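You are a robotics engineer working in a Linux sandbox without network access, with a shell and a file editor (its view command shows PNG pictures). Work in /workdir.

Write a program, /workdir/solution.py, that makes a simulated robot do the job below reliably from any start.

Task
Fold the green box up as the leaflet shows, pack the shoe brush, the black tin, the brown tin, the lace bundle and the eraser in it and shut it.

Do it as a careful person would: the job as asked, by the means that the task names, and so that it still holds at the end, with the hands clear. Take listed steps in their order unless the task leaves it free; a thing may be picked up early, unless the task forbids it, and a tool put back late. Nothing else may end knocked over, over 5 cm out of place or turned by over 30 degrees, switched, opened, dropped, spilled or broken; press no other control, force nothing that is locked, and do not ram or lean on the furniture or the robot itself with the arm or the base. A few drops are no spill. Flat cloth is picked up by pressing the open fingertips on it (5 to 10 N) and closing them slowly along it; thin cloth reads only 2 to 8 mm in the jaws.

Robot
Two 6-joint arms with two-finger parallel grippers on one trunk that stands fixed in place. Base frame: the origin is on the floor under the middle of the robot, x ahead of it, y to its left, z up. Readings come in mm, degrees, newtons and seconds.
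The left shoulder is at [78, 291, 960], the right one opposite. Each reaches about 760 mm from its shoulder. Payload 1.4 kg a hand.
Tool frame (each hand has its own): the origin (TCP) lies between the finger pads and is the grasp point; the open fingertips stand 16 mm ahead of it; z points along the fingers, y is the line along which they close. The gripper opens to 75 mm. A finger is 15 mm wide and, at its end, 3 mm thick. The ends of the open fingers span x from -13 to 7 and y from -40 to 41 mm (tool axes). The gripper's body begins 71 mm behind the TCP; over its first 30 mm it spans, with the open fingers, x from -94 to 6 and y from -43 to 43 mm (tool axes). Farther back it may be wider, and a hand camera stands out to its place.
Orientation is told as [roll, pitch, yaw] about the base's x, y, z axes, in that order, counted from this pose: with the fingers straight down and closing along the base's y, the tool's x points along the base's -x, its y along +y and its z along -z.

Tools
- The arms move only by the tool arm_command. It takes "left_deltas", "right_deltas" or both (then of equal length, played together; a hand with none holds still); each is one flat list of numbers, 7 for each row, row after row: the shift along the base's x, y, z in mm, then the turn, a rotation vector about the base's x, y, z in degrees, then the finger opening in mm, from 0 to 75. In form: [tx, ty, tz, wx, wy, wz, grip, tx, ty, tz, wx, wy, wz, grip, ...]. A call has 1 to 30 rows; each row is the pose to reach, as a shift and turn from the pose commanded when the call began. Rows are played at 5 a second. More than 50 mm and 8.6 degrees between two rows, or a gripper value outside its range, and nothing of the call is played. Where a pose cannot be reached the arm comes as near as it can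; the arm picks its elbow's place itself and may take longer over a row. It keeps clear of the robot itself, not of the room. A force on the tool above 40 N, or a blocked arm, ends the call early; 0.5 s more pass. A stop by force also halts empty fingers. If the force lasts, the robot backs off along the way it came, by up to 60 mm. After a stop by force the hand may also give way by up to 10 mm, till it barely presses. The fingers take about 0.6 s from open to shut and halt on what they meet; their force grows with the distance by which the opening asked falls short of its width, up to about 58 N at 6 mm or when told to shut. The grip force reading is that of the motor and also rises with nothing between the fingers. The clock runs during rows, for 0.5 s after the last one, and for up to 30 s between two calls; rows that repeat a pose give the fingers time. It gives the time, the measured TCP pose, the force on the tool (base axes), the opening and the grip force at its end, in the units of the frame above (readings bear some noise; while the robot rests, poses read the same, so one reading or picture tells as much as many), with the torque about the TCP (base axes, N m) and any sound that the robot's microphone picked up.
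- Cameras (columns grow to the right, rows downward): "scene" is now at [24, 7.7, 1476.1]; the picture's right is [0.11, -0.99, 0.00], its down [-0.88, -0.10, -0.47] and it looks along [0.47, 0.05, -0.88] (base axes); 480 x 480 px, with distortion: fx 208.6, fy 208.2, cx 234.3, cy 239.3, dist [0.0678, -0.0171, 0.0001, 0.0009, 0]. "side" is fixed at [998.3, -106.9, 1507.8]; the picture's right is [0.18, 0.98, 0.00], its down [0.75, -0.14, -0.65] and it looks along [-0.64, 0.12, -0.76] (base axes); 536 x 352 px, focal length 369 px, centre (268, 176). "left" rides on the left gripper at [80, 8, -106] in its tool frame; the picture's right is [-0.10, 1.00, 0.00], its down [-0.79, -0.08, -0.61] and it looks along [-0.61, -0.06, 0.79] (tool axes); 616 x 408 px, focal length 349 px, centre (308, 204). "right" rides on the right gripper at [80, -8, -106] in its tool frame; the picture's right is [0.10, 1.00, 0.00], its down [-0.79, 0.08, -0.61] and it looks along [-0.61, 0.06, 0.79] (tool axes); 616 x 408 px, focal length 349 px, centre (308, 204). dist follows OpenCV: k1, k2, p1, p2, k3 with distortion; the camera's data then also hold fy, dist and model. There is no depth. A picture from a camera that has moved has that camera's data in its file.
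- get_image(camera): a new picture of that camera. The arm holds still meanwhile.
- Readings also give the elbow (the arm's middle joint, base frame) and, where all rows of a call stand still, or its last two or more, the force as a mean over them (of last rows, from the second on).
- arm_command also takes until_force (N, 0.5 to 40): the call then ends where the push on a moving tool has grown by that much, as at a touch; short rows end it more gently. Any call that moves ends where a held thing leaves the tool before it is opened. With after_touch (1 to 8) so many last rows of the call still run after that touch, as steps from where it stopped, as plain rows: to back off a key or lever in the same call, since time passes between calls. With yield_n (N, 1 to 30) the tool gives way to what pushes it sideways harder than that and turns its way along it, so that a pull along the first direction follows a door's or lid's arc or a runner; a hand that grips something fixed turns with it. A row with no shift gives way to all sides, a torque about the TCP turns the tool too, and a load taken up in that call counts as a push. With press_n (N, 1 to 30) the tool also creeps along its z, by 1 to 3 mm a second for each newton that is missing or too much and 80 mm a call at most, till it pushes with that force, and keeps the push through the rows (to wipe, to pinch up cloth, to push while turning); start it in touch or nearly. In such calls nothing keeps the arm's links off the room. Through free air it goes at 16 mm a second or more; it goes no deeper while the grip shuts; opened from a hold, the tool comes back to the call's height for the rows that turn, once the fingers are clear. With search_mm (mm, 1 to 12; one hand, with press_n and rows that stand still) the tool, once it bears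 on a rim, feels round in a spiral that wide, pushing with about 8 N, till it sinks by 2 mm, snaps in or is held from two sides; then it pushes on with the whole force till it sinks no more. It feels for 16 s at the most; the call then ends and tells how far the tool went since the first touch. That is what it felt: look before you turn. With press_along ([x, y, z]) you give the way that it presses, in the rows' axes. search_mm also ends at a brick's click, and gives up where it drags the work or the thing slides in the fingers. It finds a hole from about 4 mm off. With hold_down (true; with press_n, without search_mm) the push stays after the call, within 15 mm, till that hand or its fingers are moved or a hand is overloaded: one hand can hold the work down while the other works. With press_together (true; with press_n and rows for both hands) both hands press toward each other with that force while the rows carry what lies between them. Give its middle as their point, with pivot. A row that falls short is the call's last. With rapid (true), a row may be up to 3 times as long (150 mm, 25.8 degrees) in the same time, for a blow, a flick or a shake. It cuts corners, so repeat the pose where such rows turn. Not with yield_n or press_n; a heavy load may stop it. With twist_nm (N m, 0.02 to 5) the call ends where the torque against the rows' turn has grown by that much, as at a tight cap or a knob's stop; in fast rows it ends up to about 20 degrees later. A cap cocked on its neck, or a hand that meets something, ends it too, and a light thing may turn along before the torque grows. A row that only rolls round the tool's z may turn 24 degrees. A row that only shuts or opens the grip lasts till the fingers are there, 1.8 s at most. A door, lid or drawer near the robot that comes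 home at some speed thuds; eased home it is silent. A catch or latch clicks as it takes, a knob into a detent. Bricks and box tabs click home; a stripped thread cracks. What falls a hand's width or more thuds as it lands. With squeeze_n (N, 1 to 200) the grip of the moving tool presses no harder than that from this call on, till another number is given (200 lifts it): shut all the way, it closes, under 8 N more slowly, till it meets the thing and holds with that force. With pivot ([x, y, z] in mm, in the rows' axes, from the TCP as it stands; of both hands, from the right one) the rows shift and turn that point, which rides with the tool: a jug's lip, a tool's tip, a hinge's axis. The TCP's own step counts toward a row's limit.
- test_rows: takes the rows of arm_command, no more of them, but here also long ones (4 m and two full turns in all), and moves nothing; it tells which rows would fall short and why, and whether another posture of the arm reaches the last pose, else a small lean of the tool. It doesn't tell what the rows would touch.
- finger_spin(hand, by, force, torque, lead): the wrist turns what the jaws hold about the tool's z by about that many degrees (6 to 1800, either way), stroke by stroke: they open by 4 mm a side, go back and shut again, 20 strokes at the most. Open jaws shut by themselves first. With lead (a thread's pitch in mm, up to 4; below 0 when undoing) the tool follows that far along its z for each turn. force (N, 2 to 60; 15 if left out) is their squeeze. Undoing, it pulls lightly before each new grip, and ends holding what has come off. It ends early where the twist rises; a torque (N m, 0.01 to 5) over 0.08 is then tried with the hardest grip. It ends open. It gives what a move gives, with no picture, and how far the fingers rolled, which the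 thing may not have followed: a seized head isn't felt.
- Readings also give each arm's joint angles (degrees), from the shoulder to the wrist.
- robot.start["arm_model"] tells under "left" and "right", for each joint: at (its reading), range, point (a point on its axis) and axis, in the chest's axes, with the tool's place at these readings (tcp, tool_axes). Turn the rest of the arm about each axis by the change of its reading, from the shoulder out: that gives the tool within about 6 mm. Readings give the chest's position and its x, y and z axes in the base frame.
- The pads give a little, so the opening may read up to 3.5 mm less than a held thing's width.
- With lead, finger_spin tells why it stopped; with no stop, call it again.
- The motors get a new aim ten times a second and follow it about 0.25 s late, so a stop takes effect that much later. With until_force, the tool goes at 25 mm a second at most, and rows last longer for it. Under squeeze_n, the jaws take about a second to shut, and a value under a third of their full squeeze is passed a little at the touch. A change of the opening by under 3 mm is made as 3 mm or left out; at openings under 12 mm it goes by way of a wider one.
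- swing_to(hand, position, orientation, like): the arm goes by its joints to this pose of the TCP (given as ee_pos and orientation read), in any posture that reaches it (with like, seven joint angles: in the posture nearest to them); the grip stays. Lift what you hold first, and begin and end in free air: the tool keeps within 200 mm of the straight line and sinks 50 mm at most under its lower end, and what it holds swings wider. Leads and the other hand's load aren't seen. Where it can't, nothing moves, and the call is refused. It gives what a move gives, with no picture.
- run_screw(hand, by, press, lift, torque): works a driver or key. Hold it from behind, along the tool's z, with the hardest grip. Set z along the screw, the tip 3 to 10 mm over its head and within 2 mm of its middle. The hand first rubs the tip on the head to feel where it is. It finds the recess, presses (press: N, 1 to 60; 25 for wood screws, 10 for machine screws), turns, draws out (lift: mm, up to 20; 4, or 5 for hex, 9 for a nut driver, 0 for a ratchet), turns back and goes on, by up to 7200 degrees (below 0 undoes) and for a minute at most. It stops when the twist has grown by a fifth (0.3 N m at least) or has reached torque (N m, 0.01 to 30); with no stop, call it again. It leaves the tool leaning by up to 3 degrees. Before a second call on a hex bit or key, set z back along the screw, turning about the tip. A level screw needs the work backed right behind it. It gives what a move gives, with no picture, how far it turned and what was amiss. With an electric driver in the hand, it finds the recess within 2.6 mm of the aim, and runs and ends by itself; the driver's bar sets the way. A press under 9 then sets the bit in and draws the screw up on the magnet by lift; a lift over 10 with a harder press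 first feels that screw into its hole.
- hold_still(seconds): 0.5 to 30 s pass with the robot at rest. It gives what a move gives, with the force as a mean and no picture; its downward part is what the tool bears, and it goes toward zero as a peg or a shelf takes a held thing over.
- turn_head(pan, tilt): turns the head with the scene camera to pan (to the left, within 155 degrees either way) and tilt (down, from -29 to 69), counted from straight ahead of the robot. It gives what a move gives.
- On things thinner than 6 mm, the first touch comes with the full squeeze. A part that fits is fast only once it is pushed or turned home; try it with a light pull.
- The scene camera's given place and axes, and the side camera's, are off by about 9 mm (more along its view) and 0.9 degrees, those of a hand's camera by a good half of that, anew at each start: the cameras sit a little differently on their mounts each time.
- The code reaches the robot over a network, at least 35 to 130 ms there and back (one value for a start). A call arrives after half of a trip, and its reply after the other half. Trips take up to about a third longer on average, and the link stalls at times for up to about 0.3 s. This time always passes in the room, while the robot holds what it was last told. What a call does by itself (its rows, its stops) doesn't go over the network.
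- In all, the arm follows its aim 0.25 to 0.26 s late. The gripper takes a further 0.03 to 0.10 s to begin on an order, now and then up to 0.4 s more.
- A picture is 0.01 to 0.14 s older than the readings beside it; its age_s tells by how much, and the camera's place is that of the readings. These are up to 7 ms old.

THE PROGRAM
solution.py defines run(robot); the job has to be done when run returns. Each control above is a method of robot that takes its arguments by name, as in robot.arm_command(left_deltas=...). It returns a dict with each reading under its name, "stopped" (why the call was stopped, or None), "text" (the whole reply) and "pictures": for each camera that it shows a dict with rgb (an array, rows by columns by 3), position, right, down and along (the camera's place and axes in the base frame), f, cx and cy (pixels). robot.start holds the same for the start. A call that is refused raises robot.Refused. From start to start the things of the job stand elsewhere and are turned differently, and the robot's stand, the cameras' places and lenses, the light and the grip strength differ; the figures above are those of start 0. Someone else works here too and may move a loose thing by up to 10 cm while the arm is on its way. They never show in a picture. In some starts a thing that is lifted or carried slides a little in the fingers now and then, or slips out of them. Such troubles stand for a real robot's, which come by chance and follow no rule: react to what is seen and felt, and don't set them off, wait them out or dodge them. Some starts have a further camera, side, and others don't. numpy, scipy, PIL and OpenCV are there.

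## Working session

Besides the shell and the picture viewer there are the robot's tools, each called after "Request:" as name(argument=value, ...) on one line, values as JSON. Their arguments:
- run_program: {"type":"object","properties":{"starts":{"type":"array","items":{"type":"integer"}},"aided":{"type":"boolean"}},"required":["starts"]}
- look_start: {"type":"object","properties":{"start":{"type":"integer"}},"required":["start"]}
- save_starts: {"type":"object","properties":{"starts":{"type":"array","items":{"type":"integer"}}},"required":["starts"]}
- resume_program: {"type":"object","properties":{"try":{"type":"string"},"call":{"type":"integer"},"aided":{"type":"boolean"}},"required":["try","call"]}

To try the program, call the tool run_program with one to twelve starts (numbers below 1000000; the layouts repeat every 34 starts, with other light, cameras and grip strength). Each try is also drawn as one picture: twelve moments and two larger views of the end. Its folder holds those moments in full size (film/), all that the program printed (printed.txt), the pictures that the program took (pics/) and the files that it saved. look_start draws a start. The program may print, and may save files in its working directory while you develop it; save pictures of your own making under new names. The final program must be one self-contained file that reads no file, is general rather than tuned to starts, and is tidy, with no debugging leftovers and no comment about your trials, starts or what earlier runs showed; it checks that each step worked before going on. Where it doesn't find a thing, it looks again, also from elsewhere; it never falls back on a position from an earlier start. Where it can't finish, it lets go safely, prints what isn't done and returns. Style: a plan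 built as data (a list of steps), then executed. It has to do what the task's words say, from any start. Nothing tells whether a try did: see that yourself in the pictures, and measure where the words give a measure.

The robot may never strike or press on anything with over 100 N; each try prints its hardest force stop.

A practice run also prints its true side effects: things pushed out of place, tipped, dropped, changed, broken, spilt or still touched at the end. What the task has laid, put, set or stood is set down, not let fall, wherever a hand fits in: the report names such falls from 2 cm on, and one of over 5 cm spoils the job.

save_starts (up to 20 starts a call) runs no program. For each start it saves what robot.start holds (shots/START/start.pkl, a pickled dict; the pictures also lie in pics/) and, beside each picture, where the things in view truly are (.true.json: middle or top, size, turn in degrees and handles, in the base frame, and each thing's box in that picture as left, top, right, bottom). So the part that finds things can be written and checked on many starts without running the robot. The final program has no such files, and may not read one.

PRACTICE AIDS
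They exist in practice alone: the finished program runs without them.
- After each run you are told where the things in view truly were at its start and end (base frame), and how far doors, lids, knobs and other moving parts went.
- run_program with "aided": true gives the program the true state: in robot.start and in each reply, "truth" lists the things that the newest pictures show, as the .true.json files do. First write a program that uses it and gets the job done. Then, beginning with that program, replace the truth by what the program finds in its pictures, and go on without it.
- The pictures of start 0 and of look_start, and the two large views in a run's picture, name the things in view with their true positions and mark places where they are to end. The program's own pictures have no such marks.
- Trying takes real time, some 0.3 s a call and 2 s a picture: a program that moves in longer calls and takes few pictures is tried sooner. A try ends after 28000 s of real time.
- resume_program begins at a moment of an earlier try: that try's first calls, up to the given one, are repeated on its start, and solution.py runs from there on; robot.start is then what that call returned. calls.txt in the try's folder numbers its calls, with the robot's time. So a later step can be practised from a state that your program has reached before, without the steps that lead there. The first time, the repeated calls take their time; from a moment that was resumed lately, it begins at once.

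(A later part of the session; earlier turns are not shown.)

```bash
cd /workdir; cat src/f_folding.py
```

```text
# ---------------------------------------------------------------- folding with two hands

def rim():
    """Points along the edges of one finger whose pad lies at y = 0."""
    edges = [[(6.5, 2.3, 16), (6.5, 6, -2), (6.5, 13, -25), (6.5, 25, -52)], [(6.5, 0, 16), (6.5, 0, -52)],
             [(-6, 2.3, 16), (-64, 6, -42), (-94, 25, -52)], [(-6, 0, 16), (-64, 0, -42), (-94, 0, -52)]]
    return np.concatenate([np.linspace(a, b, int(norm(np.subtract(b, a)) / 1.5)) for e in edges for a, b in zip(e, e[1:])])


RIM = rim()


def fingers(grip):
    return np.r_[RIM + grip / 2 * Y, (RIM + grip / 2 * Y) * [1, -1, 1]]


def lowest(R, points):
    """The middle of those points of the tool that would touch a table first."""
    height = points @ R[2]
    return points[height < height.min() + .3].mean(0)


PRESSES = np.array([leaning(lean, toward, roll) for lean in (0, 15, 28, 40)
                    for toward in range(0, 360, 30 if lean else 360) for roll in range(0, 360, 30)])
PRESS_TIPS = np.array([lowest(R, fingers(0)) for R in PRESSES])


def pressing(box, hold, force=(0, 0, 0), height=0):
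    """The waypoint at which shut fingers press on a spot of the box, or hover over it."""
    spot, turn = hold
    return way(box.place(spot) + height * Z, PRESSES[turn], 0, force, PRESS_TIPS[turn])


def resistance(box, name, angle):
    """The moment with which a crease, at rest as in this box, resists being bent to an angle."""
    _, out, _, outline = PANELS[name]
    rest = max(box.folds[name], 0)
    before = rest / .55 + 9
    yielding = np.interp(max(angle, before), [0, 20, 50, 65, 100, 130], [0, 1.7, 1.8, 1.6, 1.15, .95]) / 1000
    return np.ptp(outline @ cross(out, Z)) * yielding * np.clip((angle - rest) / (before - rest), 0, 1)


def folding_force(box, name, point, moment):
    """The least force at a point that has this moment about a crease."""
    origin, axis = box.crease(name)
    sweep = cross(axis, point - origin)
    return 1000 * moment * sweep / dot(sweep, sweep)


def meeting(box, name, p, R, points, heading):
    """The fingertip comes toward p along a heading: where it first touches the panel, and with which of its points."""
    axes, origin = box.frames[name]
    outline = PANELS[name][3]
    start = p + (points - points[points[:, 2] > 15.9].mean(0)) @ R.T
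    sides = np.array([outline.min(0) - CARD / 2 * Z, outline.max(0) + CARD / 2 * Z])
    crossings = (sides[:, None] - (start - origin) @ axes) / (heading @ axes + 1e-9)
    enter, leave = crossings.min(0).max(1), crossings.max(0).min(1)
    enter[enter > leave] = np.inf
    if enter.min() == np.inf:
        raise Trouble(f"the fingers would miss the {name}")
    first = enter < enter.min() + .4
    return start[first].mean(0) + enter.min() * heading, points[first].mean(0)


class Move:
    """One way to do a stroke: waypoints for a hand in named parts, the box at each, and the panels it may touch."""

    def __init__(self, touches, cost=0., note=""):
        self.touches, self.cost, self.note = touches, cost, note
        self.ways, self.boxes, self.parts, self.tips = [], [], {}, {}
        self.held = 999   # the other hand holds the box for so many waypoints

    def add(self, part, box, p, R, grip, force=(0, 0, 0), tip=TIP, moment=(0, 0, 0)):
        self.ways.append(way(p, R, grip, force, tip, moment))
        self.boxes.append(box)
        self.parts.setdefault(part, []).append(self.ways[-1])
        self.tips[part] = tip

    def keys(self):
        """The waypoints that matter for planning: those that lie apart, and those with the greatest forces."""
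        p, R, grip, wrench = (np.array(part) for part in zip(*self.ways))
        marks, kept = np.c_[p, 120 * R[:, :, 0], 120 * R[:, :, 2], 5 * wrench[:, :3]], [0]
        while (far := cdist(marks, marks[kept]).min(1)).max() > 22:
            kept.append(far.argmax())
        self.kept = kept = np.array(sorted({*kept, norm(wrench[:, :3]).argmax()}))
        return p[kept], R[kept], grip[kept], wrench[kept], [self.boxes[i] for i in kept]

    def fit(self):
        """How much room the box leaves to the hand."""
        room = []
        for p, R, grip, _, box in zip(*self.keys):
            raised = [block for block in box.blocks(self.touches) if block[0][2] > TABLE + 5] + [BEAM]
            room += [gaps(hand_balls(p, R, grip), box.blocks() + [TABLETOP])[FINGERS:].min() + 8,
                     5 * distances(p + fingers(grip)[::3] @ R.T, raised[:-1] or [COLUMN]).min()]
        return min(room)

    def swept(self, hand):
        return hand.balls(hand.solve(*self.keys[:2]), self.keys[2])

    def elsewhere(self, places):
        """The key waypoints if the box stood at each of these places (x, y, yaw), or at one for each waypoint."""
        (p, R, grip, wrench, _), box = self.keys, self.boxes[0]
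        places = places.reshape(len(places), -1, 3)
        turn = yawed(places[..., 2] - box.yaw)
        return (apply(turn, p - box.origin) + places * [1, 1, 0] + TABLE * Z, turn @ R, grip,
                np.concatenate([apply(turn, wrench[:, :3]), apply(turn, wrench[:, 3:])], -1))


class Folder(Body):
    """Chooses which hand works and how the other one holds the box down, and brings both there."""

    hold = None

    def rate(self, hand, move, places):
        """How much room a move leaves to a hand's arm, in mm, with the box at each place; and the arm's postures."""
        p, R, grip, wrench = move.elsewhere(places)
        a = hand.solve(p, R)
        free = 3 * hand.room(a).min(1) - 999 * (abs(np.diff(a, axis=1)).max((1, 2)) > 100)
        good = free > 3
        if good.any():
            aim, balls = hand.aim(a[good], hand.torques(a[good], wrench[good])), hand.balls(a[good], grip)
            free[good] = np.min([3 * hand.room(a[good]), 3 * hand.room(aim), 3 * hand.slack(a[good], aim) + 8,
                                 gaps(balls, self.furniture).min(-1) - 5, tucked(balls) - 15,
                                 gaps(hand.balls(aim, grip) - hand.errors[6:9], [BEAM]).min(-1) + 5], (0, 2))
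        return np.minimum(free, min(move.fit, 30) if free.max() > 0 else 0) - move.cost, a

    def holds(self, hand, spots, force, boxes):
        """The ways to press with shut fingers on one of these spots of the box, wherever these boxes stand."""
        which, turn = np.divmod(np.arange(len(spots) * len(PRESSES)), len(PRESSES))
        free, swept = np.full(len(which), 30.), np.zeros((len(which), 0, len(RADII), 3))
        for _, group in itertools.groupby(boxes, lambda box: (box.x, box.y, box.yaw)):
            group = list(group)
            raised = [b for box in group for b in box.blocks() if b[0][2] > TABLE + 4] + [BEAM]
            R, lever = PRESSES[turn], apply(PRESSES, PRESS_TIPS)[turn]
            p = group[0].place(spots)[which] - lever
            a = hand.solve(p, R)
            free = np.minimum(free, 3 * np.minimum(hand.room(a), hand.room(hand.solve(p + 30 * Z, R))))
            which, turn, free, swept, a, lever = (part[free > 8] for part in (which, turn, free, swept, a, lever))
            aim, plain = (hand.aim(a, hand.torques(a, np.c_[np.tile(f, (len(a), 1)), cross(lever / 1000, f)]))
                          for f in (force, force * Z))
            balls, aimed = hand.balls(a, 0.), hand.balls(aim, 0.) - hand.errors[6:9]
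            free = np.min([free, gaps(balls, self.furniture).min(-1) - 5, gaps(aimed, [BEAM]).min(-1) + 5,
                           3 * hand.room(aim), 3 * hand.slack(a, np.array([aim, plain])).min(0), gaps(balls, raised)[:, 4:].min(-1) + 8,
                           gaps(balls, [TABLETOP])[:, FINGERS:].min(-1)], 0)
            swept = np.concatenate([swept, np.stack([balls, aimed, hand.balls(plain, 0.)], 1)], 1)
            which, turn, free, swept, a = (part[free > 3] for part in (which, turn, free, swept, a))
        return free - .01 * abs(a - hand.target).max(1, initial=0), swept, np.array(spots, float)[which], turn

    def choose(self, moves, place, spots=None, press=0):
        """With the box at a place: the best score, its hand and move, and with spots the other hand's hold."""
        places = np.array([place], float)
        rated = [(*self.rate(hand, move, places), hand, move) for move in moves for hand in self.hands]
        best, known = (0, None, None, None), {}
        for (score,), (a,), hand, move in sorted(rated, key=lambda r: -r[0][0])[:12]:
            if score <= best[0] + 1:
                break
            p, _, grip, wrench = move.elsewhere(places)
            boxes = [Box(*(b.where + place - move.boxes[0].where), b.folds) for b in move.keys[4]]
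            swept, hold = hand.balls(a, grip), None
            score = min(score, min(gaps(b, box.blocks())[-12:].min() for b, box in zip(swept, boxes)) - 5 - move.cost)
            if spots is not None:
                held = sum(move.kept < move.held)
                p, wrench, grip, a, swept, boxes = p[0, :held], wrench[0, :held], grip[:held], a[:held], swept[:held], boxes[:held]
                other, forces = self.other(hand), wrench[:, :3] * [1, 1, 0]
                if other not in known:
                    known[other] = self.holds(other, spots, -press * Z - .7 * forces[norm(forces).argmax()], boxes[::-2])
                room, balls, spot, turn = known[other]
                twist = abs(cross((p - boxes[0].place(spot)[:, None]) / 1000, forces)[..., 2] + wrench[:, 5]).max(1)
                scores = np.minimum(np.minimum(room, 75 - 100 * twist) - move.cost, score + .001 * room)
                good = scores > best[0]
                if not good.any():
                    continue
                aimed = hand.balls(hand.aim(a, hand.torques(a, wrench)), grip)
                for k, these in enumerate((swept, aimed, aimed)):
                    good = scores > best[0]
                    scores[good] = np.minimum(scores[good], between(balls[good, k], these) - 10 - move.cost)
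                score, hold = scores.max(), (spot[scores.argmax()], turn[scores.argmax()])
            if score > best[0]:
                best = score, hand, move, hold
        return best

    def space(self, boxes, places):
        """How far the box in these shapes stays from everything else, and within the table, at each place."""
        box = boxes[0]
        free = distances(box.carried(np.concatenate([b.rim() for b in boxes]), places), self.furniture + [COLUMN]).min(1)
        inward, edge = self.table_edge
        return np.minimum(free, box.carried(box.on("base", [(0, 0, 0)]), places)[:, 0, :2] @ inward - edge - 70)

    def places(self, box):
        """The places to which the box can be slid in a straight line."""
        here, random, found = box.where, np.random.default_rng(0), [box.where[None]]
        least = min(self.space([box], here[None])[0] - 1, 6)
        while len(found) < 40 and sum(map(len, found)) < 500:
            places = here + random.uniform(-1, 1, (1000, 3)) * [180, 220, 80]
            for share, needed in ((1, 8), (.5, least), (.25, least), (.75, least)):
                places = places[self.space([box], here + share * (places - here)) > needed]
            found.append(places)
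        return np.concatenate(found)[:500]

    def survey(self, moves, spots=None, press=0):
        """The best score with its place, among those to which the box can be slid."""
        box = self.box
        places = self.places(box)
        effort = norm((places - [box.x, box.y, box.yaw]) * [1, 1, 3]) / 60
        room = self.space(moves[0].boxes[::6], places)
        bounds = np.min([np.max([self.rate(hand, move, places)[0] for move in moves for hand in self.hands], 0), 2 * room], 0) - effort
        best = 0, None
        for _ in range(40):
            i = bounds.argmax()
            if bounds[i] < best[0] + 2:
                break
            score = min(self.choose(moves, places[i], spots, press)[0] - effort[i], bounds[i])
            best = max(best, (score, places[i]), key=lambda pair: pair[0])
            near = np.exp(-(norm((places - places[i]) * [1, 1, 3]) / 35) ** 2)
            bounds -= near * (bounds[i] - score + 1)
            bounds[i] = 0
        return best

    def make_way(self, hand, swept, boxes):
        """Take an idle hand out of the way of the other arm's postures and of the box in these shapes."""
        (p, R), side = hand.pose(hand.target), 1 if hand is self.left else -1
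        home = unit((hand.foot - p) * [1, 1, 0])
        goals = [hand.solve(p + up * Z + back * home, R) for up, back in ((0, 0), (50, 40), (100, 90), (180, 60), (180, 180))]
        goals += [np.array([side * azimuth, -100, 95, 85, 0, 0.]) for azimuth in (15, -15, 45)]
        blocks = [block for box in boxes for block in box.blocks()]
        for i, goal in enumerate(goals):
            if hand.room(goal) > 1 and self.clearance(hand, goal[None], hand.opening, blocks, swept)[0] > 20:
                with contextlib.suppress(Trouble):
                    return i and self.travel(hand, goal, hand.grip, self.box.blocks())
        raise Trouble(f"the {hand.name} hand cannot make way")

    def park(self, hand):
        side = 1 if hand is self.left else -1
        self.travel(hand, np.array([side * 15, -100, 95, 85, 0, 0.]), hand.grip, self.box.blocks())

    def reach(self, hand, waypoint):
        """Go through free air to a waypoint; the other hand makes way where it has to."""
        goal = hand.solve(*waypoint[:2])
        try:
            self.travel(hand, goal, waypoint[2], self.box.blocks())
        except Trouble:
            if self.other(hand).wrench.any():
                raise
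            self.park(self.other(hand))
            self.travel(hand, goal, waypoint[2], self.box.blocks())

    def begin(self, moves, spots=None, press=0):
        """Choose a move, bring its hand to the first waypoint and press the box down with the other hand."""
        score, hand, move, hold = self.choose(moves, (self.box.x, self.box.y, self.box.yaw), spots, press)
        if hand is None:
            raise Trouble("the hands find no room to work")
        print("   plan", round(score, 1), hand.name, move.note, hold)
        self.make_way(self.other(hand), move.swept(hand), move.keys[4])
        self.reach(hand, move.ways[0])
        if hold:
            other = self.other(hand)
            self.travel(other, other.solve(*pressing(self.box, hold, height=30)[:2]), 0, self.box.blocks())
            self.press({other: hold}, press)
            self.hold = other, hold, press
        return hand, move

    def press(self, holds, force):
        self.move({hand: [pressing(self.box, hold, height=5)] for hand, hold in holds.items()}, step=12)
        self.move({hand: [pressing(self.box, hold, -f * Z) for f in (3, force)] for hand, hold in holds.items()}, step=3)

    def lift_off(self, holds):
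        self.move({hand: [pressing(self.box, hold, height=h) for h in (0, 30)] for hand, hold in holds.items()}, step=12)

    def work(self, hand, waypoints, step=8, shift=0, rest=1):
        """Move a hand while the one that holds the box pushes back against it."""
        rows = hand.line([(p + shift, *more) for p, *more in waypoints], step)
        tracks = {hand: rows + rows[-1:] * rest}
        if self.hold:
            other, hold, press = self.hold
            tracks[other] = [(other.target, 0, pressing(self.box, hold, -press * Z - wrench[:3] * [.7, .7, 0])[3])
                             for _, _, wrench in tracks[hand]]
        self.play(tracks)

    def unhold(self):
        (hand, hold, _), self.hold = self.hold, None
        self.lift_off({hand: hold})

    def slide(self, x, y, yaw):
        """Slide the box over the table with a fingertip of each hand."""
        box = self.box
        change = np.array([x - box.x, y - box.y, wrap(yaw - box.yaw)])
        count = int(max(norm(change[:2]) / 10, abs(change[2]) / 3)) + 2
        boxes = [Box(*([box.x, box.y, box.yaw] + change * t), box.folds) for t in np.linspace(0, 1, count)]
        spots = [(u, v, CARD) for u in (-60, 60) for v in (-55, 60)]
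        spots += [(u, v, CARD) for u in (-60, 60) for v, name in ((-175, "front"), (120, "back"), (180, "back"), (250, "back"))
                  if box.folds[name] < 2]
        (room, balls, spot, turn), (room2, balls2, spot2, turn2) = (
            self.holds(hand, spots, -10 * Z + 4 * unit(change * [1, 1, 0]), [boxes[0], boxes[count // 2], boxes[-1]])
            for hand in self.hands)
        best = 3, None
        for i in np.random.default_rng(0).permutation(len(room))[:60 if len(room2) else 0]:
            apart = np.min([between(balls2[:, k], balls[i, k]) for k in range(9)], 0)
            scores = np.minimum(np.minimum(room2, apart - 10), room[i]) * np.minimum(norm(spot2 - spot[i]) / 320, 1) ** 2
            if scores.max() > best[0]:
                best = scores.max(), {self.left: (spot[i], turn[i]), self.right: (spot2[scores.argmax()], turn2[scores.argmax()])}
        holds = best[1]
        if not holds:
            raise Trouble("the hands cannot slide the box there")
        for hand, hold in holds.items():
            self.reach(hand, pressing(box, hold, height=30))
        self.press(holds, 10)
        drags = {hand: 5 * unit(boxes[-1].place(hold[0]) - boxes[-2].place(hold[0])) for hand, hold in holds.items()}
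        self.move({hand: [pressing(b, hold, -10 * Z + 5 * unit(b.place(hold[0]) - a.place(hold[0])))
                          for a, b in zip(boxes, boxes[1:])] for hand, hold in holds.items()}, step=12, rest=2)
        self.box = boxes[-1]
        for _ in range(4):
            lags = {hand: (self.box.place(spot) - hand.at(PRESS_TIPS[turn])) * [1, 1, 0] for hand, (spot, turn) in holds.items()}

            if max(map(norm, lags.values())) < 4:
                break
            drags = {hand: drags[hand] + unit(lag) * min(.2 * norm(lag), 2) for hand, lag in lags.items()}
            self.move({hand: [pressing(self.box, hold, drags[hand] - 10 * Z)] for hand, hold in holds.items()}, rest=2)
        self.lift_off(holds)
```

```bash
cd /workdir; cat src/g_strokes.py
```

```text
# ---------------------------------------------------------------- the strokes


def settled(angle):
    """The angle to which a crease springs back after it was held at this one."""
    return np.interp(angle, [0, 13, 15.5, 20, 42, 64, 95, 146, 180], [0, .5, 1.4, 4.5, 18.5, 33, 55, 86.7, 107])


def morph(a, b, step):
    """The shapes on the way from one box to another."""
    most = max(abs(b.folds[name] - a.folds[name]) for name in PANELS)
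    return [a.folded({name: a.folds[name] + (b.folds[name] - a.folds[name]) * t for name in PANELS})
            for t in spread(0, 1, step / most)]


def bent(box, name, angle, load, squeeze):
    """The box with a panel pushed to an angle at the far edge; the creases on the way to that edge give a little."""
    give = min(angle - box.folds[name], 20) * load
    give *= .5 + .0045 * squeeze * min(give, 15)
    more = {"front": {"top": 1, "inner": .9}}.get(name, {})
    return box.folded({name: angle, **{other: box.folds[other] + share * give for other, share in more.items()}})


def lifting(box, name, leaf, spot, flip, skew, stages):
    """A finger's pad pushes the edge of a flat panel and lifts it by friction.

    Each stage bends the crease farther, lets it spring back and so leaves the finger more room under the edge.
    """
    out, spot, grip = PANELS[leaf][1], np.array([*spot, -CARD / 2]), 50
    outward = box.R @ out
    R = attitude(-Z * cos(8) - outward * sin(8), flip * cross(Z, outward) * cos(skew) - outward * sin(skew))
    side = np.sign(dot(R[:, 1], outward))
    pad = (RIM + grip / 2 * Y) * [1, side, 1]
    end = np.array([6.5 * (skew > 0), side * grip / 2, 16])
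    move = Move(family(name) + ["base"], .4 * skew, (spot[:2], flip, skew))
    move.add("near", box, box.on(leaf, spot) + 9 * outward + 35 * Z, R, grip, tip=end)
    for stage, (top, squeeze) in enumerate(stages):
        edge = box.on(leaf, spot)
        depth = min(edge[2] - TABLE, 12)
        down = -3 * Z * (depth < 12)
        for shift, force in ((9 * outward + 6 * Z, 0 * Z), (8 * outward + 2 * Z, 0 * Z), (7 * outward, down / 3),
                             (7 * outward, down), (0 * Z, down - squeeze * outward)):
            move.add(f"meet {stage}", box, edge - depth * Z + shift, R, grip, force, end)

        def push(part, angle, load):
            now = bent(box, name, angle, load, squeeze)
            axes, p = now.frames[leaf][0], now.on(leaf, spot)
            tip = end - depth * Z
            if axes[2, 2] < 0:
                p, tip = meeting(now, leaf, now.on(leaf, spot - depth * out), R, pad, axes[:, 2])
            force = folding_force(now, name, p, load * resistance(box, name, angle))
            force -= squeeze * np.interp(angle, [25, 65], [1, 0]) * unit(p - now.crease(name)[0] - dot(p - now.crease(name)[0], now.crease(name)[1]) * now.crease(name)[1])
            move.add(part, now, p, R, grip, force, tip)

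        for angle in spread(box.folds[name], top, top / 12 + 3):
            push(f"lift {stage}", angle, 1)
        rest = settled(top)
        for angle in spread(top, rest + 3.5 - 23 * (top > 100), top / 8 + 2)[1:]:
            push(f"ease {stage}", angle, max((angle - rest) / (top - rest), 0) * .8)
        box = box.folded({name: rest})
        p, R, grip, _ = move.ways[-1]
        move.add(f"ease {stage}", move.boxes[-1], p, R, grip, tip=0 * Z)
        move.add(f"ease {stage}", box, p + 10 * outward, R, grip, tip=0 * Z)
    move.add("away", box, p + 15 * outward + 40 * Z, R, grip, tip=0 * Z)
    return move


def pinching(box, name, spot, heading, flip, top, steady=(), lever=0., brushes=()):
    """The fingers pinch a panel at a spot, pointing along a heading in its plane, and turn it about its crease.

    Meanwhile the other creases stand as in `steady`; `lever` is the share of the moment that comes from a push.
    """
    heading, spot = np.array([cos(heading), sin(heading), 0]), np.array([*spot, 0])
    relative = attitude(heading, flip * cross(Z, heading))
    move = Move([name, *brushes], max(146 - top, 0) / 5, (spot[:2], heading[:2], flip, top, steady))

    def add(part, now, grip, load=0., back=0):
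        p, moment = now.on(name, spot - back * heading), load * resistance(box, name, now.folds[name])
        move.add(part, now, p, now.frames[name][0] @ relative, grip, folding_force(now, name, p, lever * moment), 8 * Z,
                 (1 - lever) * moment * now.crease(name)[1])

    add("near", box, 30, back=45)
    add("meet", box, 30)
    add("shut", box, 0)
    folded, rest = box.folded({**dict(steady), name: top}), box.folded({name: settled(top)})
    for now in morph(box, folded, 8):
        add("fold", now, 0, 1)
    for now in morph(folded, rest, 10)[1:]:
        add("ease", now, 0, .8 * (now.folds[name] - settled(top)) / (top - settled(top)))
    add("open", move.boxes[-1], 20)
    add("away", move.boxes[-1], 20, back=45)
    return move


def ear_moves(box, name):
    """Where the wrist cannot roll all the way, an ear is folded in two strokes."""
    side, out = PANELS[name][:2]
    s, e = PANELS[side][1][0], out[1]
    return [pinching(box, name, (s * 143, e * 132), atan2(e * sin(slant), -s * cos(slant)), flip, top, {side: 86})
            for slant in (0, -15, 15) for flip in (1, -1) for top in (146, 120, 95) if top > box.folds[name] / .595 + 20]


def rolling(box, u, flip, slant):
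    """The back and then the tip of one finger roll the front wall's flap over the ears; both fingers pinch it home."""
    inward, along = box.R @ Y, box.R @ X
    R = attitude(-Z * cos(slant) + along * sin(slant), flip * along)
    side, spot = np.sign(dot(R[:, 1], inward)), np.array([u, -190, -CARD / 2])
    move = Move(family("front") + ["base", "left front ear", "right front ear"], abs(slant) / 10, (u, flip, slant))
    rest = [box.folds[name] for name in ("front", "top", "inner")]
    shapes = np.array([rest, [90, rest[1] + 10, rest[2] + 8], [90, 45, 15], [90, 75, 15], [90, 90, 30], [90, 90, 60], [90, 90, 88]])

    def push(part, stage, load=1, off=0, up=0):
        front, top, inner = (np.interp(stage, range(len(shapes)), column) for column in shapes.T)
        now = box.folded(dict(front=front, top=top, inner=inner))
        normal, spot_now = now.frames["inner"][0][:, 2], now.on("inner", spot)
        grip = 58 if stage < 4 else dot(spot_now - box.origin, inward) + np.interp(stage, [4, 4.5], [99, 93])
        p, tip = meeting(now, "inner", spot_now, R, (RIM + grip / 2 * Y) * [1, side, 1], normal)
        force = load * normal * np.interp(stage, [0, 1, 1.3, 2, 6], [0, 2.7, 5, 7, 7.5])
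        force[:2] *= np.interp(stage, [4, 4.5], [1, 0])
        move.add(part, now, p - off * inward + up * Z, R, grip, force, tip)

    push("near", 0, 0, 12, 40)
    push("push", 0, 0, 12)
    for stage in spread(0, 4, .25):
        push("push", stage)
    for stage in spread(4, 6, .25)[1:]:
        push("roll", stage)
    now = move.boxes[-1]
    for part, grip, height in (("pinch", 0, 17), ("open", 25, 17), ("away", 25, 80)):
        move.add(part, now, box.place((u, -88, height)), R, grip)
    return move


def carrying(boxes, wall, along, slant, flip):
    """The fingers pinch a wall from above and lead the box through these places and shapes."""
    out, distance = PANELS[wall][1:3]
    heading = -out * cos(slant) + cross(Z, out) * sin(slant)
    spot = out * (distance + 21) + cross(Z, out) * along + 3.5 * Z * (wall == "front")
    relative = attitude(heading, flip * cross(Z, heading))
    touches = family(wall) + ["base", "left front ear", "right front ear"] if wall == "front" else [wall]
    move = Move(touches, 0, (wall, along, slant, flip))

    def add(part, now, grip, back=0):
        tipped = np.clip(now.folds["base"] / 20, 0, 1) * (now.folds["base"] + 1 > now.folds["back"])
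        moment = tipped * resistance(boxes[0], "back", now.folds["back"])
        p = now.on(wall, spot - back * heading) + 2 * Z * (part == "carry")
        move.add(part, now, p, now.frames[wall][0] @ relative, grip, -2.5 * moment * Z, TIP, -moment * now.R[:, 0])

    add("near", boxes[0], 30, 55)
    add("meet", boxes[0], 30)
    add("shut", boxes[0], 0)
    for box in boxes:
        add("carry", box, 0)
    top = np.argmax([box.folds["base"] for box in boxes])
    move.parts["there"], move.parts["back"] = move.parts["carry"][:top + 1], move.parts["carry"][top:]
    add("open", boxes[-1], 30)
    add("away", boxes[-1], 30, 55)
    return move


def tipped(box, top):
    """The shapes in which the tray is tipped onto its back wall and set down again."""
    rest = settled(.87 * top) - 3
    return ([box.folded({"base": a, "back": a}) for a in spread(0, top, 10)] +
            [box.folded({"base": a, "back": max(a, rest)}) for a in np.r_[spread(top, rest, 15)[1:], spread(rest, 0, 8)[1:]]])


def swinging(box, leaf, spot, flip, slant, lean, end):
    """The pad of an open finger pushes the lid up and over by its far edge, and lets it spring back."""
    R = box.R @ rot(lean * X) @ attitude(-Z * cos(slant) + X * sin(slant), flip * X)
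    side, spot, backward = np.sign(dot(R[:, 1], box.R[:, 1])), np.array([*spot, -CARD / 2]), box.R[:, 1]
    move = Move(family("back") + ["base"], abs(slant) / 10 + (60 - end) / 4, (leaf, spot[:2], flip, slant, lean, end))

    def push(part, back, lid, load=0., shift=0):
        now = box.folded(dict(back=back, lid=lid))
        p, tip = now.on(leaf, spot), np.array([0, side * 37.5, -4])
        if back + lid > 90 + lean:
            p, tip = now.on(leaf, spot - 20 * Y), tip + 20 * Z
        move.add(part, now, p + shift, R, 75, folding_force(now, "lid", p, load * .3), tip)

    back, lid = box.folds["back"], box.folds["lid"]
    push("near", back, lid, shift=12 * backward - 45 * R[:, 2])
    push("push", back, lid, shift=12 * backward)
    for t in np.linspace(0, 1, 9):
        push("push", back + (90 - back) * t, lid + 13 * t, .8 * t ** .5)
    for angle in spread(lid + 13, end, 8)[1:]:
        push("push", 90, angle, 1)
    for t in np.linspace(0, 1, 9)[1:]:
        push("ease", 90 - 45 * t, end + (settled(end) - 3 - end) * t, .8 * (1 - t))
    push("away", 45, settled(end) - 3, shift=20 * backward)
    push("away", 45, settled(end) - 3, shift=20 * backward + 45 * Z)
    return move


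def wing_moves(box, name):
    s = PANELS[name][1][0]
    return [pinching(box, name, (s * 135, 286), -90 - s * slant, flip, 162, {"back": back, "tuck": -25}, brushes=["tuck", "lid"])
            for slant in (30, 40) for flip in (1, -1) for back in (box.folds["back"], 65)]


def tuck_moves(box):
    return [pinching(box, "tuck", (u, 345), -90 + slant, flip, top, {"back": back})
            for u in (-40, 0, 40) for slant in (0, -20, 20) for flip in (1, -1)
            for top in (146, 130) for back in (box.folds["back"], 22)]


def shutting(box, u, flip, slant, lean):
    """One finger pushes the lid over and down while the other one hooks the tuck in behind the front wall."""
    move = Move(family("back") + ["base"], abs(slant) / 10, (u, flip, slant, lean))
    backward = box.R[:, 1]

    def push(part, back, lid, tuck=None, force=None, shift=0, tilt=None):
        now = box.folded(dict(back=back, lid=lid, tuck=tuck or box.folds["tuck"]))
        tilt = np.interp(back + lid, [60, 150], [lean, 24]) if tilt is None else tilt
        R = box.R @ rot(tilt * X) @ attitude(-Z * cos(slant) + X * sin(slant), flip * X)
        side, grip = np.sign(dot(R[:, 1], backward)), 75
        p, depth = now.on("lid", (u, 317.5, -CARD / 2)), 42
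        if back + lid > 90 + tilt:
            p, depth = now.on("lid", (u, 317.5 - 42, -CARD / 2)), 0
        if tuck:
            normal = now.frames["tuck"][0][:, 2]
            grip = min(dot(p - now.on("tuck", (u, 340, -CARD / 2)), normal) / dot(side * R[:, 1], normal), 75)
        force = folding_force(now, "lid", p, .27) if force is None else force
        move.add(part, now, p + shift, R, grip, force, np.array([0, side * grip / 2, 16 - depth]))

    back, lid = box.folds["back"], box.folds["lid"]
    push("near", back, lid, None, 0 * Z, 16 * backward + 75 * (Z * cos(lean) - backward * sin(lean)))
    push("over", back, lid, None, 0 * Z, 16 * backward)
    for t in np.linspace(0, 1, 9):
        push("over", back + (90 - back) * t, lid + 18 * t)
    for angle in spread(lid + 18, 58, 6)[1:]:
        push("over", 90, angle)
    move.held = len(move.ways)
    push("hook", 90, 64)
    for angle, tuck in ((68, 85), (71, 95), (74, 102)):
        push("hook", 90, angle, tuck)
    push("enter", 90, 77, 104, -4 * Z)
    push("enter", 90, 79, 104, -7 * Z)
    push("down", 90, 79, None, -5 * Z, tilt=14)
    for angle, tilt in ((82, 5), (86, -5), (90, -12)):
        push("down", 90, angle, None, -5 * Z, tilt=tilt)
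    push("press", 90, 90, None, -14 * Z, tilt=-12)
    push("away", 90, 90, None, 0 * Z, tilt=-12)
    push("away", 90, 90, None, 0 * Z, 50 * Z, -12)
    return move
```

```bash
cd /workdir; cat tools/ops.py tools/dv.py tools/rep.py tools/fake.py tools/plot.py tools/mont.py tools/why.py
```

```text
from why import *
class D(Dev): pass
def fake(B): return B.robot.__class__.__name__=='Fake'
def lift(B,name,moves,spots,n,wait=8):
    h,m=B.begin(moves,spots,18);shift=0
    for k in range(n):
        for part,step in(('meet',8),('lift',5),('ease',8)):
            part+=f' {k}';B.work(h,m.parts[part],step,shift)
            if part=='meet 0': shift=(h.at(0*Z)-m.parts[part][-1][0])*Z;B.say(h,part,m.tips[part]);print()
            if part[0]=='l':
                B.robot.hold_still(seconds=wait if k==n-1 else 1.5);B.say(h,part,m.tips[part])
                if norm(h.at(0*Z)-m.parts[part][-1][0])>22 and k<n-1: B.see();raise Trouble('slip')
            if part[0]!='m': B.see(part,'side',[name,'top','inner'])
    B.work(h,m.parts['away'],12);B.unhold();B.see('end')
    if fake(B): B.box=m.boxes[-1]
def side(B,name):
    s=PANELS[name][1][0]
    moves=[lifting(B.box,name,name,(s*154.4,v),f,sl,((19,10),(45,7.5),(155,5))) for v in(-70,-35,0,35,70) for f in(1,-1) for sl in(0,12,24)]
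    lift(B,name,moves,[(-s*u,v,3) for u in(0,40) for v in(-60,-20,20,60)],3)
def pinch(B,name,moves,sp,press,wait=8):
    h,m=B.begin(moves,sp,press);sh=[name,PANELS[name][0]]
    B.work(h,m.parts['meet'],12);B.work(h,m.parts['shut'],rest=4);B.say(h,'shut',8*Z);B.see('shut',show=sh,full=(h.name,));W=m.parts['fold']
    B.work(h,W[:8],8);B.say(h,'half',8*Z);B.see('half',show=sh)
    B.work(h,W[8:],8);B.robot.hold_still(seconds=wait);B.say(h,'top',8*Z);B.see('top',show=sh,full=(h.name,))
    B.work(h,m.parts['ease'],10);B.work(h,m.parts['open'],rest=3);B.work(h,m.parts['away'],12);B.unhold();B.see('end',show=sh)
    if fake(B): B.box=m.boxes[-1]
def earspots(name): return [(u,v,3) for u in(-50,0,50) for v in((0,50,118,190) if 'front' in name else(0,-50))]
def ear(B,name): pinch(B,name,ear_moves(B.box,name),earspots(name),14)
FRONTSPOTS=[(u,v,3) for u in(-60,-20,20,60) for v in(-40,0,40)]
def front_moves(box,stages=((13.5,9.5),(42,4),(88,3))): return [lifting(box,'front','inner',(u,v),f,sl,stages) for u,v in((-85,-203.3),(-25,-203.3),(25,-203.3),(85,-203.3)) for f in(1,-1) for sl in(0,12)]
def goto(B,make,spots,press,need=15):
    b=B.box;M=make(b);sc=B.choose(M,(b.x,b.y,b.yaw),spots,press)[0]
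    if sc<need:
        s2,pl=B.survey(M,spots,press);print('  survey',round(sc),'->',round(s2),pl)
        if s2>sc+3: B.slide(*pl);B.box0=B.box;(fake(B) or B.see('slid',show=[]))
def roll_moves(box): return [rolling(box,u,f,sl) for u in(-60,-30,0,30,60) for f in(1,-1) for sl in(-20,0,20) if -f*u<50]
def sound(B): print([l for l in B.reply['text'].split('\n') if 'sound' in l or 'click' in l])
def roll(B):
    sh=['front','top','inner','left','right','left front ear','right front ear']
    h,m=B.begin(roll_moves(B.box),FRONTSPOTS,18);W=m.parts['push'];V=m.parts['roll']
    for w in(W[:6],W[6:10],W[10:14],W[14:],V[:4],V[4:]):
        B.work(h,w,5);B.say(h,'',0*Z);B.see('',show=sh)
    B.work(h,m.parts['pinch'],5,rest=4);B.say(h,'',0*Z);B.see('pinch',show=sh)
    B.work(h,m.parts['open'],rest=3);B.work(h,m.parts['away'],12);B.unhold();B.see('end',show=sh)

def grips(boxes,slants=(-30,-15,0,15,30),vs=(-40,0,40)):
    return [carrying(boxes,w,v,sl,f) for w in('left','right','front') if boxes[0].folds[w]>75 for v in vs for sl in slants for f in(1,-1)]
def line(box,place):
    ch=np.array(place)-box.where;return [Box(*(box.where+ch*t),box.folds) for t in np.linspace(0,1,int(max(norm(ch[:2])/25,abs(ch[2])/6))+2)]
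def carry(B,moves,show=()):
    h,m=B.begin(moves);o=B.other(h)
    B.work(h,m.parts['meet'],12);B.work(h,m.parts['shut'],rest=4);B.say(h,'shut',0*Z);B.see('shut',show=show)
    W=m.parts['there']
    if len(W)>1:
        for w in(W[:4],W[4:8],W[8:]): B.work(h,w,12);B.say(h,'',0*Z);B.see('tip',show=show)
        B.robot.hold_still(seconds=8)
    W=m.parts['back']
    for w in (W[:7],W[7:]) if len(W)>9 else (W,): B.work(h,w,12);B.say(h,'',0*Z);B.see('back',show=show)
    B.work(h,m.parts['open'],rest=3);B.work(h,m.parts['away'],12);B.see('end',show=show)
    if fake(B): B.box=m.boxes[-1]
def goto(B,make,spots,press,need=15):
    b=B.box;M=make(b);sc=B.choose(M,b.where,spots,press)[0]
    if sc<need:
        s2,pl=B.survey(M,spots,press);print('  survey',round(sc),'->',round(s2),pl)
        if s2>sc+3:
            if max(b.folds['left'],b.folds['right'])>70: carry(B,grips(line(b,pl)))
            else: B.slide(*pl);(fake(B) or B.see('slid',show=[]))
def tip_plan(B,top=80):
    box=B.box;shapes=tipped(box,top);rnd=np.random.default_rng(0);rest=shapes[-1].folds['back']
    def progress(bs): return np.array([(b.folds['base']/top)**1.3 if b.folds['base']==b.folds['back'] and shapes.index(b)<=top//10 else 1+max(1-b.folds['base']/rest,0) for b in bs])[:,None]
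    def places(P,bs):
        T=progress(bs);return box.where+(P[:,:1]-box.where)*np.minimum(T,1)+(P[:,1:]-P[:,:1])*np.maximum(T-1,0)
    def clear(P):
        Q=places(P,shapes);free=25-(norm((P[:,0]-box.where)*[1,1,2])+norm((P[:,1]-P[:,0])*[1,1,2]))/100
        for k in range(len(shapes)-1,2,-1):
            ok=free>0;free[ok]=np.minimum(free[ok],B.space([shapes[k]],Q[ok,k]))
        return free
    grid=box.where+rnd.uniform([-150,-330,-115],[220,200,30],(4000,3))
    ends=grid[B.space(shapes[-1:],grid)>5];mids=grid[B.space([shapes[top//10],shapes[-4]],grid)>3]
    P=np.stack([rnd.choice(mids,2000),rnd.choice(ends,2000)],1);c=clear(P);i=np.argsort(-c)[:150];P=P[i];c=c[i]
    G=[(m,h) for m in grips(shapes,range(-45,46,15),(-60,-35,0,35,60)) for h in B.hands if h.room(h.solve(*m.ways[1][:2]))>2]
    def rate(P,m,h): return B.rate(h,m,places(P,m.keys[4]))[0]
    S=np.array([np.minimum(rate(P,m,h),c) for m,h in G]);out=[]
    for j in np.argsort(-S.max(1))[:5]:
        m,h=G[j];p=P[S[j].argmax()]
        for sd in(20,14,10,6,4):
            Pn=p+rnd.normal(size=(50,2,3))*sd*np.array([1,1,.4])*(np.arange(50)>0)[:,None,None];s=np.minimum(rate(Pn,m,h),clear(Pn));p=Pn[s.argmax()]
        out.append((s.max(),m,p))
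    s,m,p=max(out,key=lambda o:o[0]);print('  tip',round(s),m.note,p.ravel())
    return carrying([Box(*w,b.folds) for w,b in zip(places(p[None],shapes)[0],shapes)],*m.note)
def swing_moves(b): return [swinging(b,leaf,sp,f,sl,ln,e) for leaf,sp in (('tuck',(-60,362)),('tuck',(0,362)),('tuck',(60,362))) for f in(1,-1) for sl in(-20,0,20) for ln in(-20,0) for e in(60,40)]
TRAYSPOTS=[(u,v,3) for u in(-45,0,45) for v in(-35,10)]+[(u,v,54.5) for u in(-101.5,101.5) for v in(-40,20)]
def swing(B):
    h,m=B.begin(swing_moves(B.box),TRAYSPOTS,14);W=m.parts['push'];sh=['back','lid','tuck']
    for w in(W[:6],W[6:10],W[10:]): B.work(h,w,12);B.say(h,'',0*Z);B.see('',B.other(h).name,show=sh)
    B.robot.hold_still(seconds=8);B.work(h,m.parts['ease'],15);B.work(h,m.parts['away'],15);B.unhold();B.see('end',show=sh,full=('scene',h.name))
    if fake(B): B.box=m.boxes[-1]
def wing(B,name):
    goto(B,lambda b:wing_moves(b,name),TRAYSPOTS[:6],14,7);pinch(B,name,wing_moves(B.box,name),TRAYSPOTS[:6],14)
def shut_moves(b): return [shutting(b,u,f,sl,ln) for u in(-50,0,50) for f in(1,-1) for sl in(0,-15,15) for ln in(-30,-10)]
def tuck(B):
    goto(B,tuck_moves,TRAYSPOTS,14,12);pinch(B,'tuck',tuck_moves(B.box),TRAYSPOTS,14)
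SHUTSPOTS=[(u,v,54.5) for u in(-102.5,102.5) for v in(-60,-30)]+[(u,-89,56) for u in(-90,-60,60,90)]
def shut(B):
    goto(B,shut_moves,SHUTSPOTS,12,12);h,m=B.begin(shut_moves(B.box),SHUTSPOTS,12);W=m.parts['over'];sh=['back','lid','tuck','left wing','right wing']
    def go(w,tag,step=8): B.work(h,w,step,rest=2);B.say(h,tag,0*Z);B.see(tag,show=sh,full=(h.name,))
    go(W[:10],'over',12);go(W[10:],'over',12)
    B.unhold();B.make_way(B.other(h),m.swept(h),m.keys[4])
    go(m.parts['hook'][:2],'hook');go(m.parts['hook'][2:],'hook');go(m.parts['enter'],'enter');go(m.parts['down'][:2],'down');go(m.parts['down'][2:],'down');go(m.parts['press'],'press')
    B.robot.hold_still(seconds=8);go(m.parts['away'],'away');B.robot.hold_still(seconds=10);B.see('end',show=sh,full=(h.name,'scene'))
"""development shell: loads src/*, adds truth helpers and resume state"""
import sys,os,glob,pickle
sys.path.insert(0,'/workdir/tools')
for _f in sorted(glob.glob('/workdir/src/*.py')): exec(compile(open(_f).read(),_f,'exec'),globals())
np.set_printoptions(precision=1,suppress=True,linewidth=200)
TN={'left side':'left','right side':'right','front wall':'front','wall top':'top','inner wall':'inner','back wall':'back','left lid wing':'left wing','right lid wing':'right wing','lid flap':'tuck','tuck flap':'tuck','tuck':'tuck'}
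def oldcal(body,n):
    cal=pickle.load(open(f'/workdir/cal{n}.pkl','rb'))
    for h in body.hands:
        c=cal[h.name];sg=np.sign(dot(h.chain(h.angles(c.K.tcp,c.K.R))[3],c.K.ax))
        h.errors=np.r_[c.x[:6]*sg,c.x[12:15],c.x[6:12],c.x[15:]];h.let_be()
def key(r): return np.r_[r['left_ee_pos'],r['right_ee_pos'],r['time_s']]
class Dev(Folder):
    def __init__(s,robot,n=None):
        s.robot=robot;s.reply=robot.start;s.n=0
        if robot.start['time_s']>.01:
            F=glob.glob('/workdir/states/n_*.pkl');e=[abs(np.array(os.path.basename(f)[2:-4].split('_'),float)-key(s.reply)).sum() for f in F]
            s.__dict__.update(pickle.load(open(F[int(np.argmin(e))],'rb')));print('resumed',round(min(e),1))
            for h in s.hands: h.note(robot.start)
            s.box=Box(s.box.x,s.box.y,s.box.yaw,s.box.folds);layout(s,n)
        else:
            Body.__init__(s,robot);(n in(0,12)) and oldcal(s,n);s.box=Box(0,0,45);s.truth(robot.start)
            layout(s,n)
    def save(s):
        d={k:v for k,v in s.__dict__.items() if k not in('robot','reply','n')}
        pickle.dump(d,open('/workdir/states/n_'+'_'.join(f'{x:.1f}' for x in key(s.reply))+'.pkl','wb'))
    def play(s,*a,**k):
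        try: Body.play(s,*a,**k)
        finally:
            odd=[l for l in s.reply['text'].split('\n') if not l.startswith(('time_s','left_','right_','chest','head','left joints','right joints'))]
            odd=[l for l in odd if l]
            if odd: print('   !!',odd)
            s.save()
    def truth(s,r):
        t=r['truth'];t=t['things'] if isinstance(t,dict) else t;s.T={x['name']:x for x in t};b=s.box;f={}
        for n,x in s.T.items():
            if n.startswith('green box ') and 'now' in x: f[TN.get(n[10:],n[10:])]=x['now']
        g=s.T.get('green box');s.tilt=g and (g.get('tilt'),g['centre'][2])
        s.box=Box(*g['centre'][:2],g['yaw'] if abs(wrap(g['yaw']-b.yaw))<100 else g['yaw']+180,{**b.folds,**f}) if g else b.folded(f);s.seen=f
        if g and g.get('tilt',0)>5: s.box=Box(b.x,b.y,b.yaw,s.box.folds)
        elif 'back' not in f:
            for n,c,k in(('green box lid',(0,231,0),'lid'),('green box lid flap',(0,339.7,0),'tuck')):
                if n in s.T:
                    f['back']=least_squares(lambda a:s.box.folded({'back':a[0]}).on(k,c)-s.T[n]['centre'],[45.]).x[0];s.box=s.box.folded(f);break
    def see(s,tag='',cam='side',show=None,full=()):
        seen={}
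        if full:
            for c in full: s.truth(s.robot.get_image(camera=c));seen.update(s.seen)
        r=s.robot.get_image(camera=cam);s.truth(r);s.n+=1;b=s.box;s.seen=dict(sorted({**seen,**s.seen}.items()))
        s.robot.__class__.__name__=='Fake' or pickle.dump(dict(pic=r['pictures'][cam],cam=cam,tag=tag,truth=s.T,hands=s.hands,box=b,furniture=s.furniture),open(f'p{s.n:03d}.pkl','wb'));s.save()
        print(f'#{s.n}',tag,b.x,b.y,b.yaw,s.tilt,' '.join(f"{n if ' ' not in n else ''.join(w[0] for w in n.split())}={v:.1f}" for n,v in s.seen.items() if (n in show if show is not None else abs(v)>.5)))
    def say(s,h,tag='',tip=TIP):
        p,R=h.pose(h.target);a=h.actual();pm,Rm=h.pose(a);A=s.box.R
        t=(h.command-h.read-h.friction*h.heading)/SOFTNESS;Jf=np.array([h.torques(a,np.r_[e,np.cross(Rm@tip/1000,e)]) for e in np.eye(3)]).T;w=np.array([1,1,1,4,4,4.])
        F=np.linalg.lstsq(Jf*w[:,None],t*w,rcond=None)[0]
        print(tag,h.name[0],'at',(pm+Rm@tip-s.box.origin)@A,'err',(pm+Rm@tip-p-R@tip)@A,'rot',rotvec(Rm@R.T)@A,'push',F@A,'g',h.opening,end=' ')
def slab(o,a,b,t=6):
    o,a,b=(np.array(v,float) for v in(o,a,b));e1=unit(a-o);v=b-o-e1*dot(b-o,e1);e2=unit(v)
    return (a+o+v)/2,np.stack([e1,e2,np.cross(e1,e2)],1),np.array([norm(a-o)/2,norm(v)/2,t])
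def thick(b,nn): return b[0]+b[1][:,2]*np.sign(b[1][:,2]@nn)*58,b[1],b[2]
def layout(B,n):
    l=pickle.load(open('/workdir/lay.pkl','rb'))[n];a,e=(np.r_[p,740.] for p in l['leaflet']);t=unit(e-a);nn=np.cross(t,Z)
    bx,by,bw=l['board']
    B.furniture=[BEAM,thick(slab(a,e,a+nn*135+265*Z,60),nn),(np.array([bx,by,740.]),rot(bw*Z),np.array([92,135,30.])),(e+t*110-nn*0,np.stack([nn,t,Z],1),np.array([65,100,40.]))]
    B.table_edge=nn[:2],a@nn-410
"""offline replay of recorded pictures"""
from dv import *
from mont import mont
from PIL import Image
import time
class Rep:
    def __init__(s,run):
        s.r=pickle.load(open(glob.glob(f'/workdir/runs/{run}*/rec.pkl')[0],'rb'));s.start=s.r['start'];s.log=s.r['log'];s.B=Watcher(s)
    def get_image(s,camera): return dict(pictures={camera:s.log[s.i][1]})
    def pic(s,i,errors=None):
        s.i=i;B=s.B;B.hands=B.left,B.right=copy.deepcopy(s.log[i][3])
        if errors is not None:
            for h,e in zip(B.hands,errors): h.errors=e
        return B.picture(s.log[i][0])
    def box(s,i):
        T=s.log[i][2];g=T['green box'];return Box(*g['centre'][:2],g['yaw'],{TN.get(n[10:],n[10:]):x['now'] for n,x in T.items() if n.startswith('green box ') and 'now' in x})
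def draw(P,box,reach=4):
    im=np.uint8(255*(P.rgb/255)**.8*(.6+.4*P.clear[...,None])).copy();_,_,px,nn=P.visible(box);off=P.edges(box,reach)[0]
    for p,o in zip(px,off): cv2.circle(im,tuple(np.int32(p*8+.5)),9,(255,0,0) if abs(o)<2 else (255,255,0) if abs(o)<99 else (0,200,255),-1,shift=3)
    return Image.fromarray(im)
"""dry run of solution.py against an ideal robot: python3 tools/fake.py START"""
import sys,pickle,json,glob,os,time,numpy as np
from scipy.spatial.transform import Rotation as Rot
class Fake:
    class Refused(Exception): pass
    def __init__(s,n):
        s.start=pickle.load(open(f'/workdir/shots/{n}/start.pkl','rb'));T={}
        for f in glob.glob(f'/workdir/shots/{n}/pics/*.true.json'):
            t=json.load(open(f));t=t['things'] if isinstance(t,dict) else t;T.update({x['name']:x for x in t})
        s.start['truth']=list(T.values());s.st=dict(s.start,text='',stopped=None);s.rows=0
    def arm_command(s,**k):
        s.st=dict(s.st)
        for h in('left','right'):
            if h+'_deltas' in k:
                d=np.array(k[h+'_deltas']).reshape(-1,7);assert len(d)<=30;s.rows+=len(d)
                assert np.linalg.norm(np.diff(np.r_[[[0,0,0]],d[:,:3]],axis=0),axis=1).max()<50
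                s.st[h+'_ee_pos']=list(s.st[h+'_ee_pos']+d[-1,:3]);s.st[h+'_grip_width']=d[-1,6]
                s.st[h+'_orientation']=list((Rot.from_rotvec(d[-1,3:6],degrees=True)*Rot.from_euler('xyz',s.st[h+'_orientation'],degrees=True)).as_euler('xyz',degrees=True))
        s.st['time_s']=-1.;return s.st
    def get_image(s,camera): return dict(pictures={camera:s.start['pictures'][camera]},truth=s.start['truth'])
    def hold_still(s,seconds): return s.st
if __name__=='__main__':
    os.makedirs('/tmp/f',exist_ok=True);os.chdir('/tmp/f');g={'__name__':'sol'};exec(open('/workdir/solution.py').read(),g);g['Dev'].save=lambda s:0
    r=Fake(int(sys.argv[1]));t=time.time();g['run'](r);print('rows',r.rows,'cpu',time.time()-t)
from ops import *
from fake import Fake
from mont import mont
from PIL import Image
Dev.save=lambda s:0
def topview(n,boxes,k=4.,pts=()):
    B=D(Fake(n),n);im=np.full((260,300,3),255,np.uint8);P=lambda p:np.c_[(700-p[:,1])/k,(900-p[:,0])/k].astype(np.int32)
    for m,A,h in B.furniture+[COLUMN]:
        c=m+(np.array(list(itertools.product((-1,1),repeat=3)))*h)@A.T;cv2.fillConvexPoly(im,cv2.convexHull(P(c)),(200,200,200))
    nn,e=B.table_edge;t=np.array([-nn[1],nn[0]]);cv2.polylines(im,[P(np.array([nn*e-900*t,nn*e+900*t]))],False,(0,0,255))
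    for b,col in zip([B.box]+boxes,[(150,220,150),(255,0,0),(0,0,0),(200,0,200)]*5):
        for name,p in PANELS.items(): cv2.polylines(im,[P(b.on(name,p[3]))],True,col)
    for p in [(60,300),(60,-300),*pts]: cv2.circle(im,tuple(P(np.array([p]))[0].tolist()),3,(0,0,0),-1)
    return Image.fromarray(im)
TRAY={n:90 for n in PANELS if n not in('base','back','lid','tuck','left wing','right wing')}
import sys
from PIL import Image, ImageDraw
def mont(files,out,cols,scale=1.0,labels=None):
    ims=[Image.open(f).convert('RGB') if isinstance(f,str) else f for f in files]
    ims=[i.resize((int(i.width*scale),int(i.height*scale)),Image.LANCZOS) for i in ims]
    w=max(i.width for i in ims);h=max(i.height for i in ims)
    rows=(len(ims)+cols-1)//cols
    M=Image.new('RGB',(w*cols,h*rows))
    for k,i in enumerate(ims):
        M.paste(i,((k%cols)*w,(k//cols)*h))
        l=labels[k] if labels else (files[k][-40:] if isinstance(files[k],str) else str(k))
        ImageDraw.Draw(M).text(((k%cols)*w+3,(k//cols)*h+3),l,fill=(255,255,0))
    M.save(out)
if __name__=='__main__':
    mont(sys.argv[4:],sys.argv[1],int(sys.argv[2]),float(sys.argv[3]))
from dv import *
def explain(B,moves,place,spots=None,press=0,n=4,hands=None):
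    pl=np.array([place],float);rows=[]
    for m in moves:
        for h in hands or B.hands:
            p,R,g,w=m.elsewhere(pl);a=h.solve(p,R)[0];w=w[0]
            if h.room(a).min()<-130: continue
            aim=h.aim(a,h.torques(a,w));bl=h.balls(a,g);ba=h.balls(aim,g)
            c=dict(room=3*h.room(a).min(),raim=3*h.room(aim).min(),slack=3*h.slack(a,aim).min()+8,beam=gaps(bl,[BEAM]).min()-5,baim=gaps(ba,[BEAM]).min()+5,furn=gaps(bl,B.furniture[1:]).min()-5,fit=m.fit)
            rows.append((min(c.values())-m.cost,h,m,c,bl,ba,p[0],w,a))
    for sc,h,m,c,bl,ba,p,w,a in sorted(rows,key=lambda r:-r[0])[:n]:
        J=np.minimum(a-h.low,h.high-a).min(0).argmin()+1
        print(h.name[0],m.note,round(sc),' '.join(f'{k}={v:.0f}' for k,v in c.items() if v<30),f'J{J}',end=' ')
        if spots is not None and sc>-10:
            f=w[:,:3]*[1,1,0];bx=[Box(*place,b.folds) for b in m.keys[4]]
            room,balls,spot,turn=B.holds(B.other(h),spots,-press*Z-.7*f[norm(f).argmax()],bx[::2])
            if not len(room): print('no holds');continue
            tw=75-100*abs(np.cross((p-bx[0].place(spot)[:,None])/1000,f)[...,2]+w[:,5]).max(1)
            d=[between(balls[:,k],t)-10 for k,t in enumerate((bl,ba,ba))];al=np.min([room,tw,*d],0);i=al.argmax()
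            print('holds',len(room),spot[i][:2],'room',round(room[i]),'twist',round(tw[i]),'apart',[round(x[i]) for x in d],end='')
        print()
```

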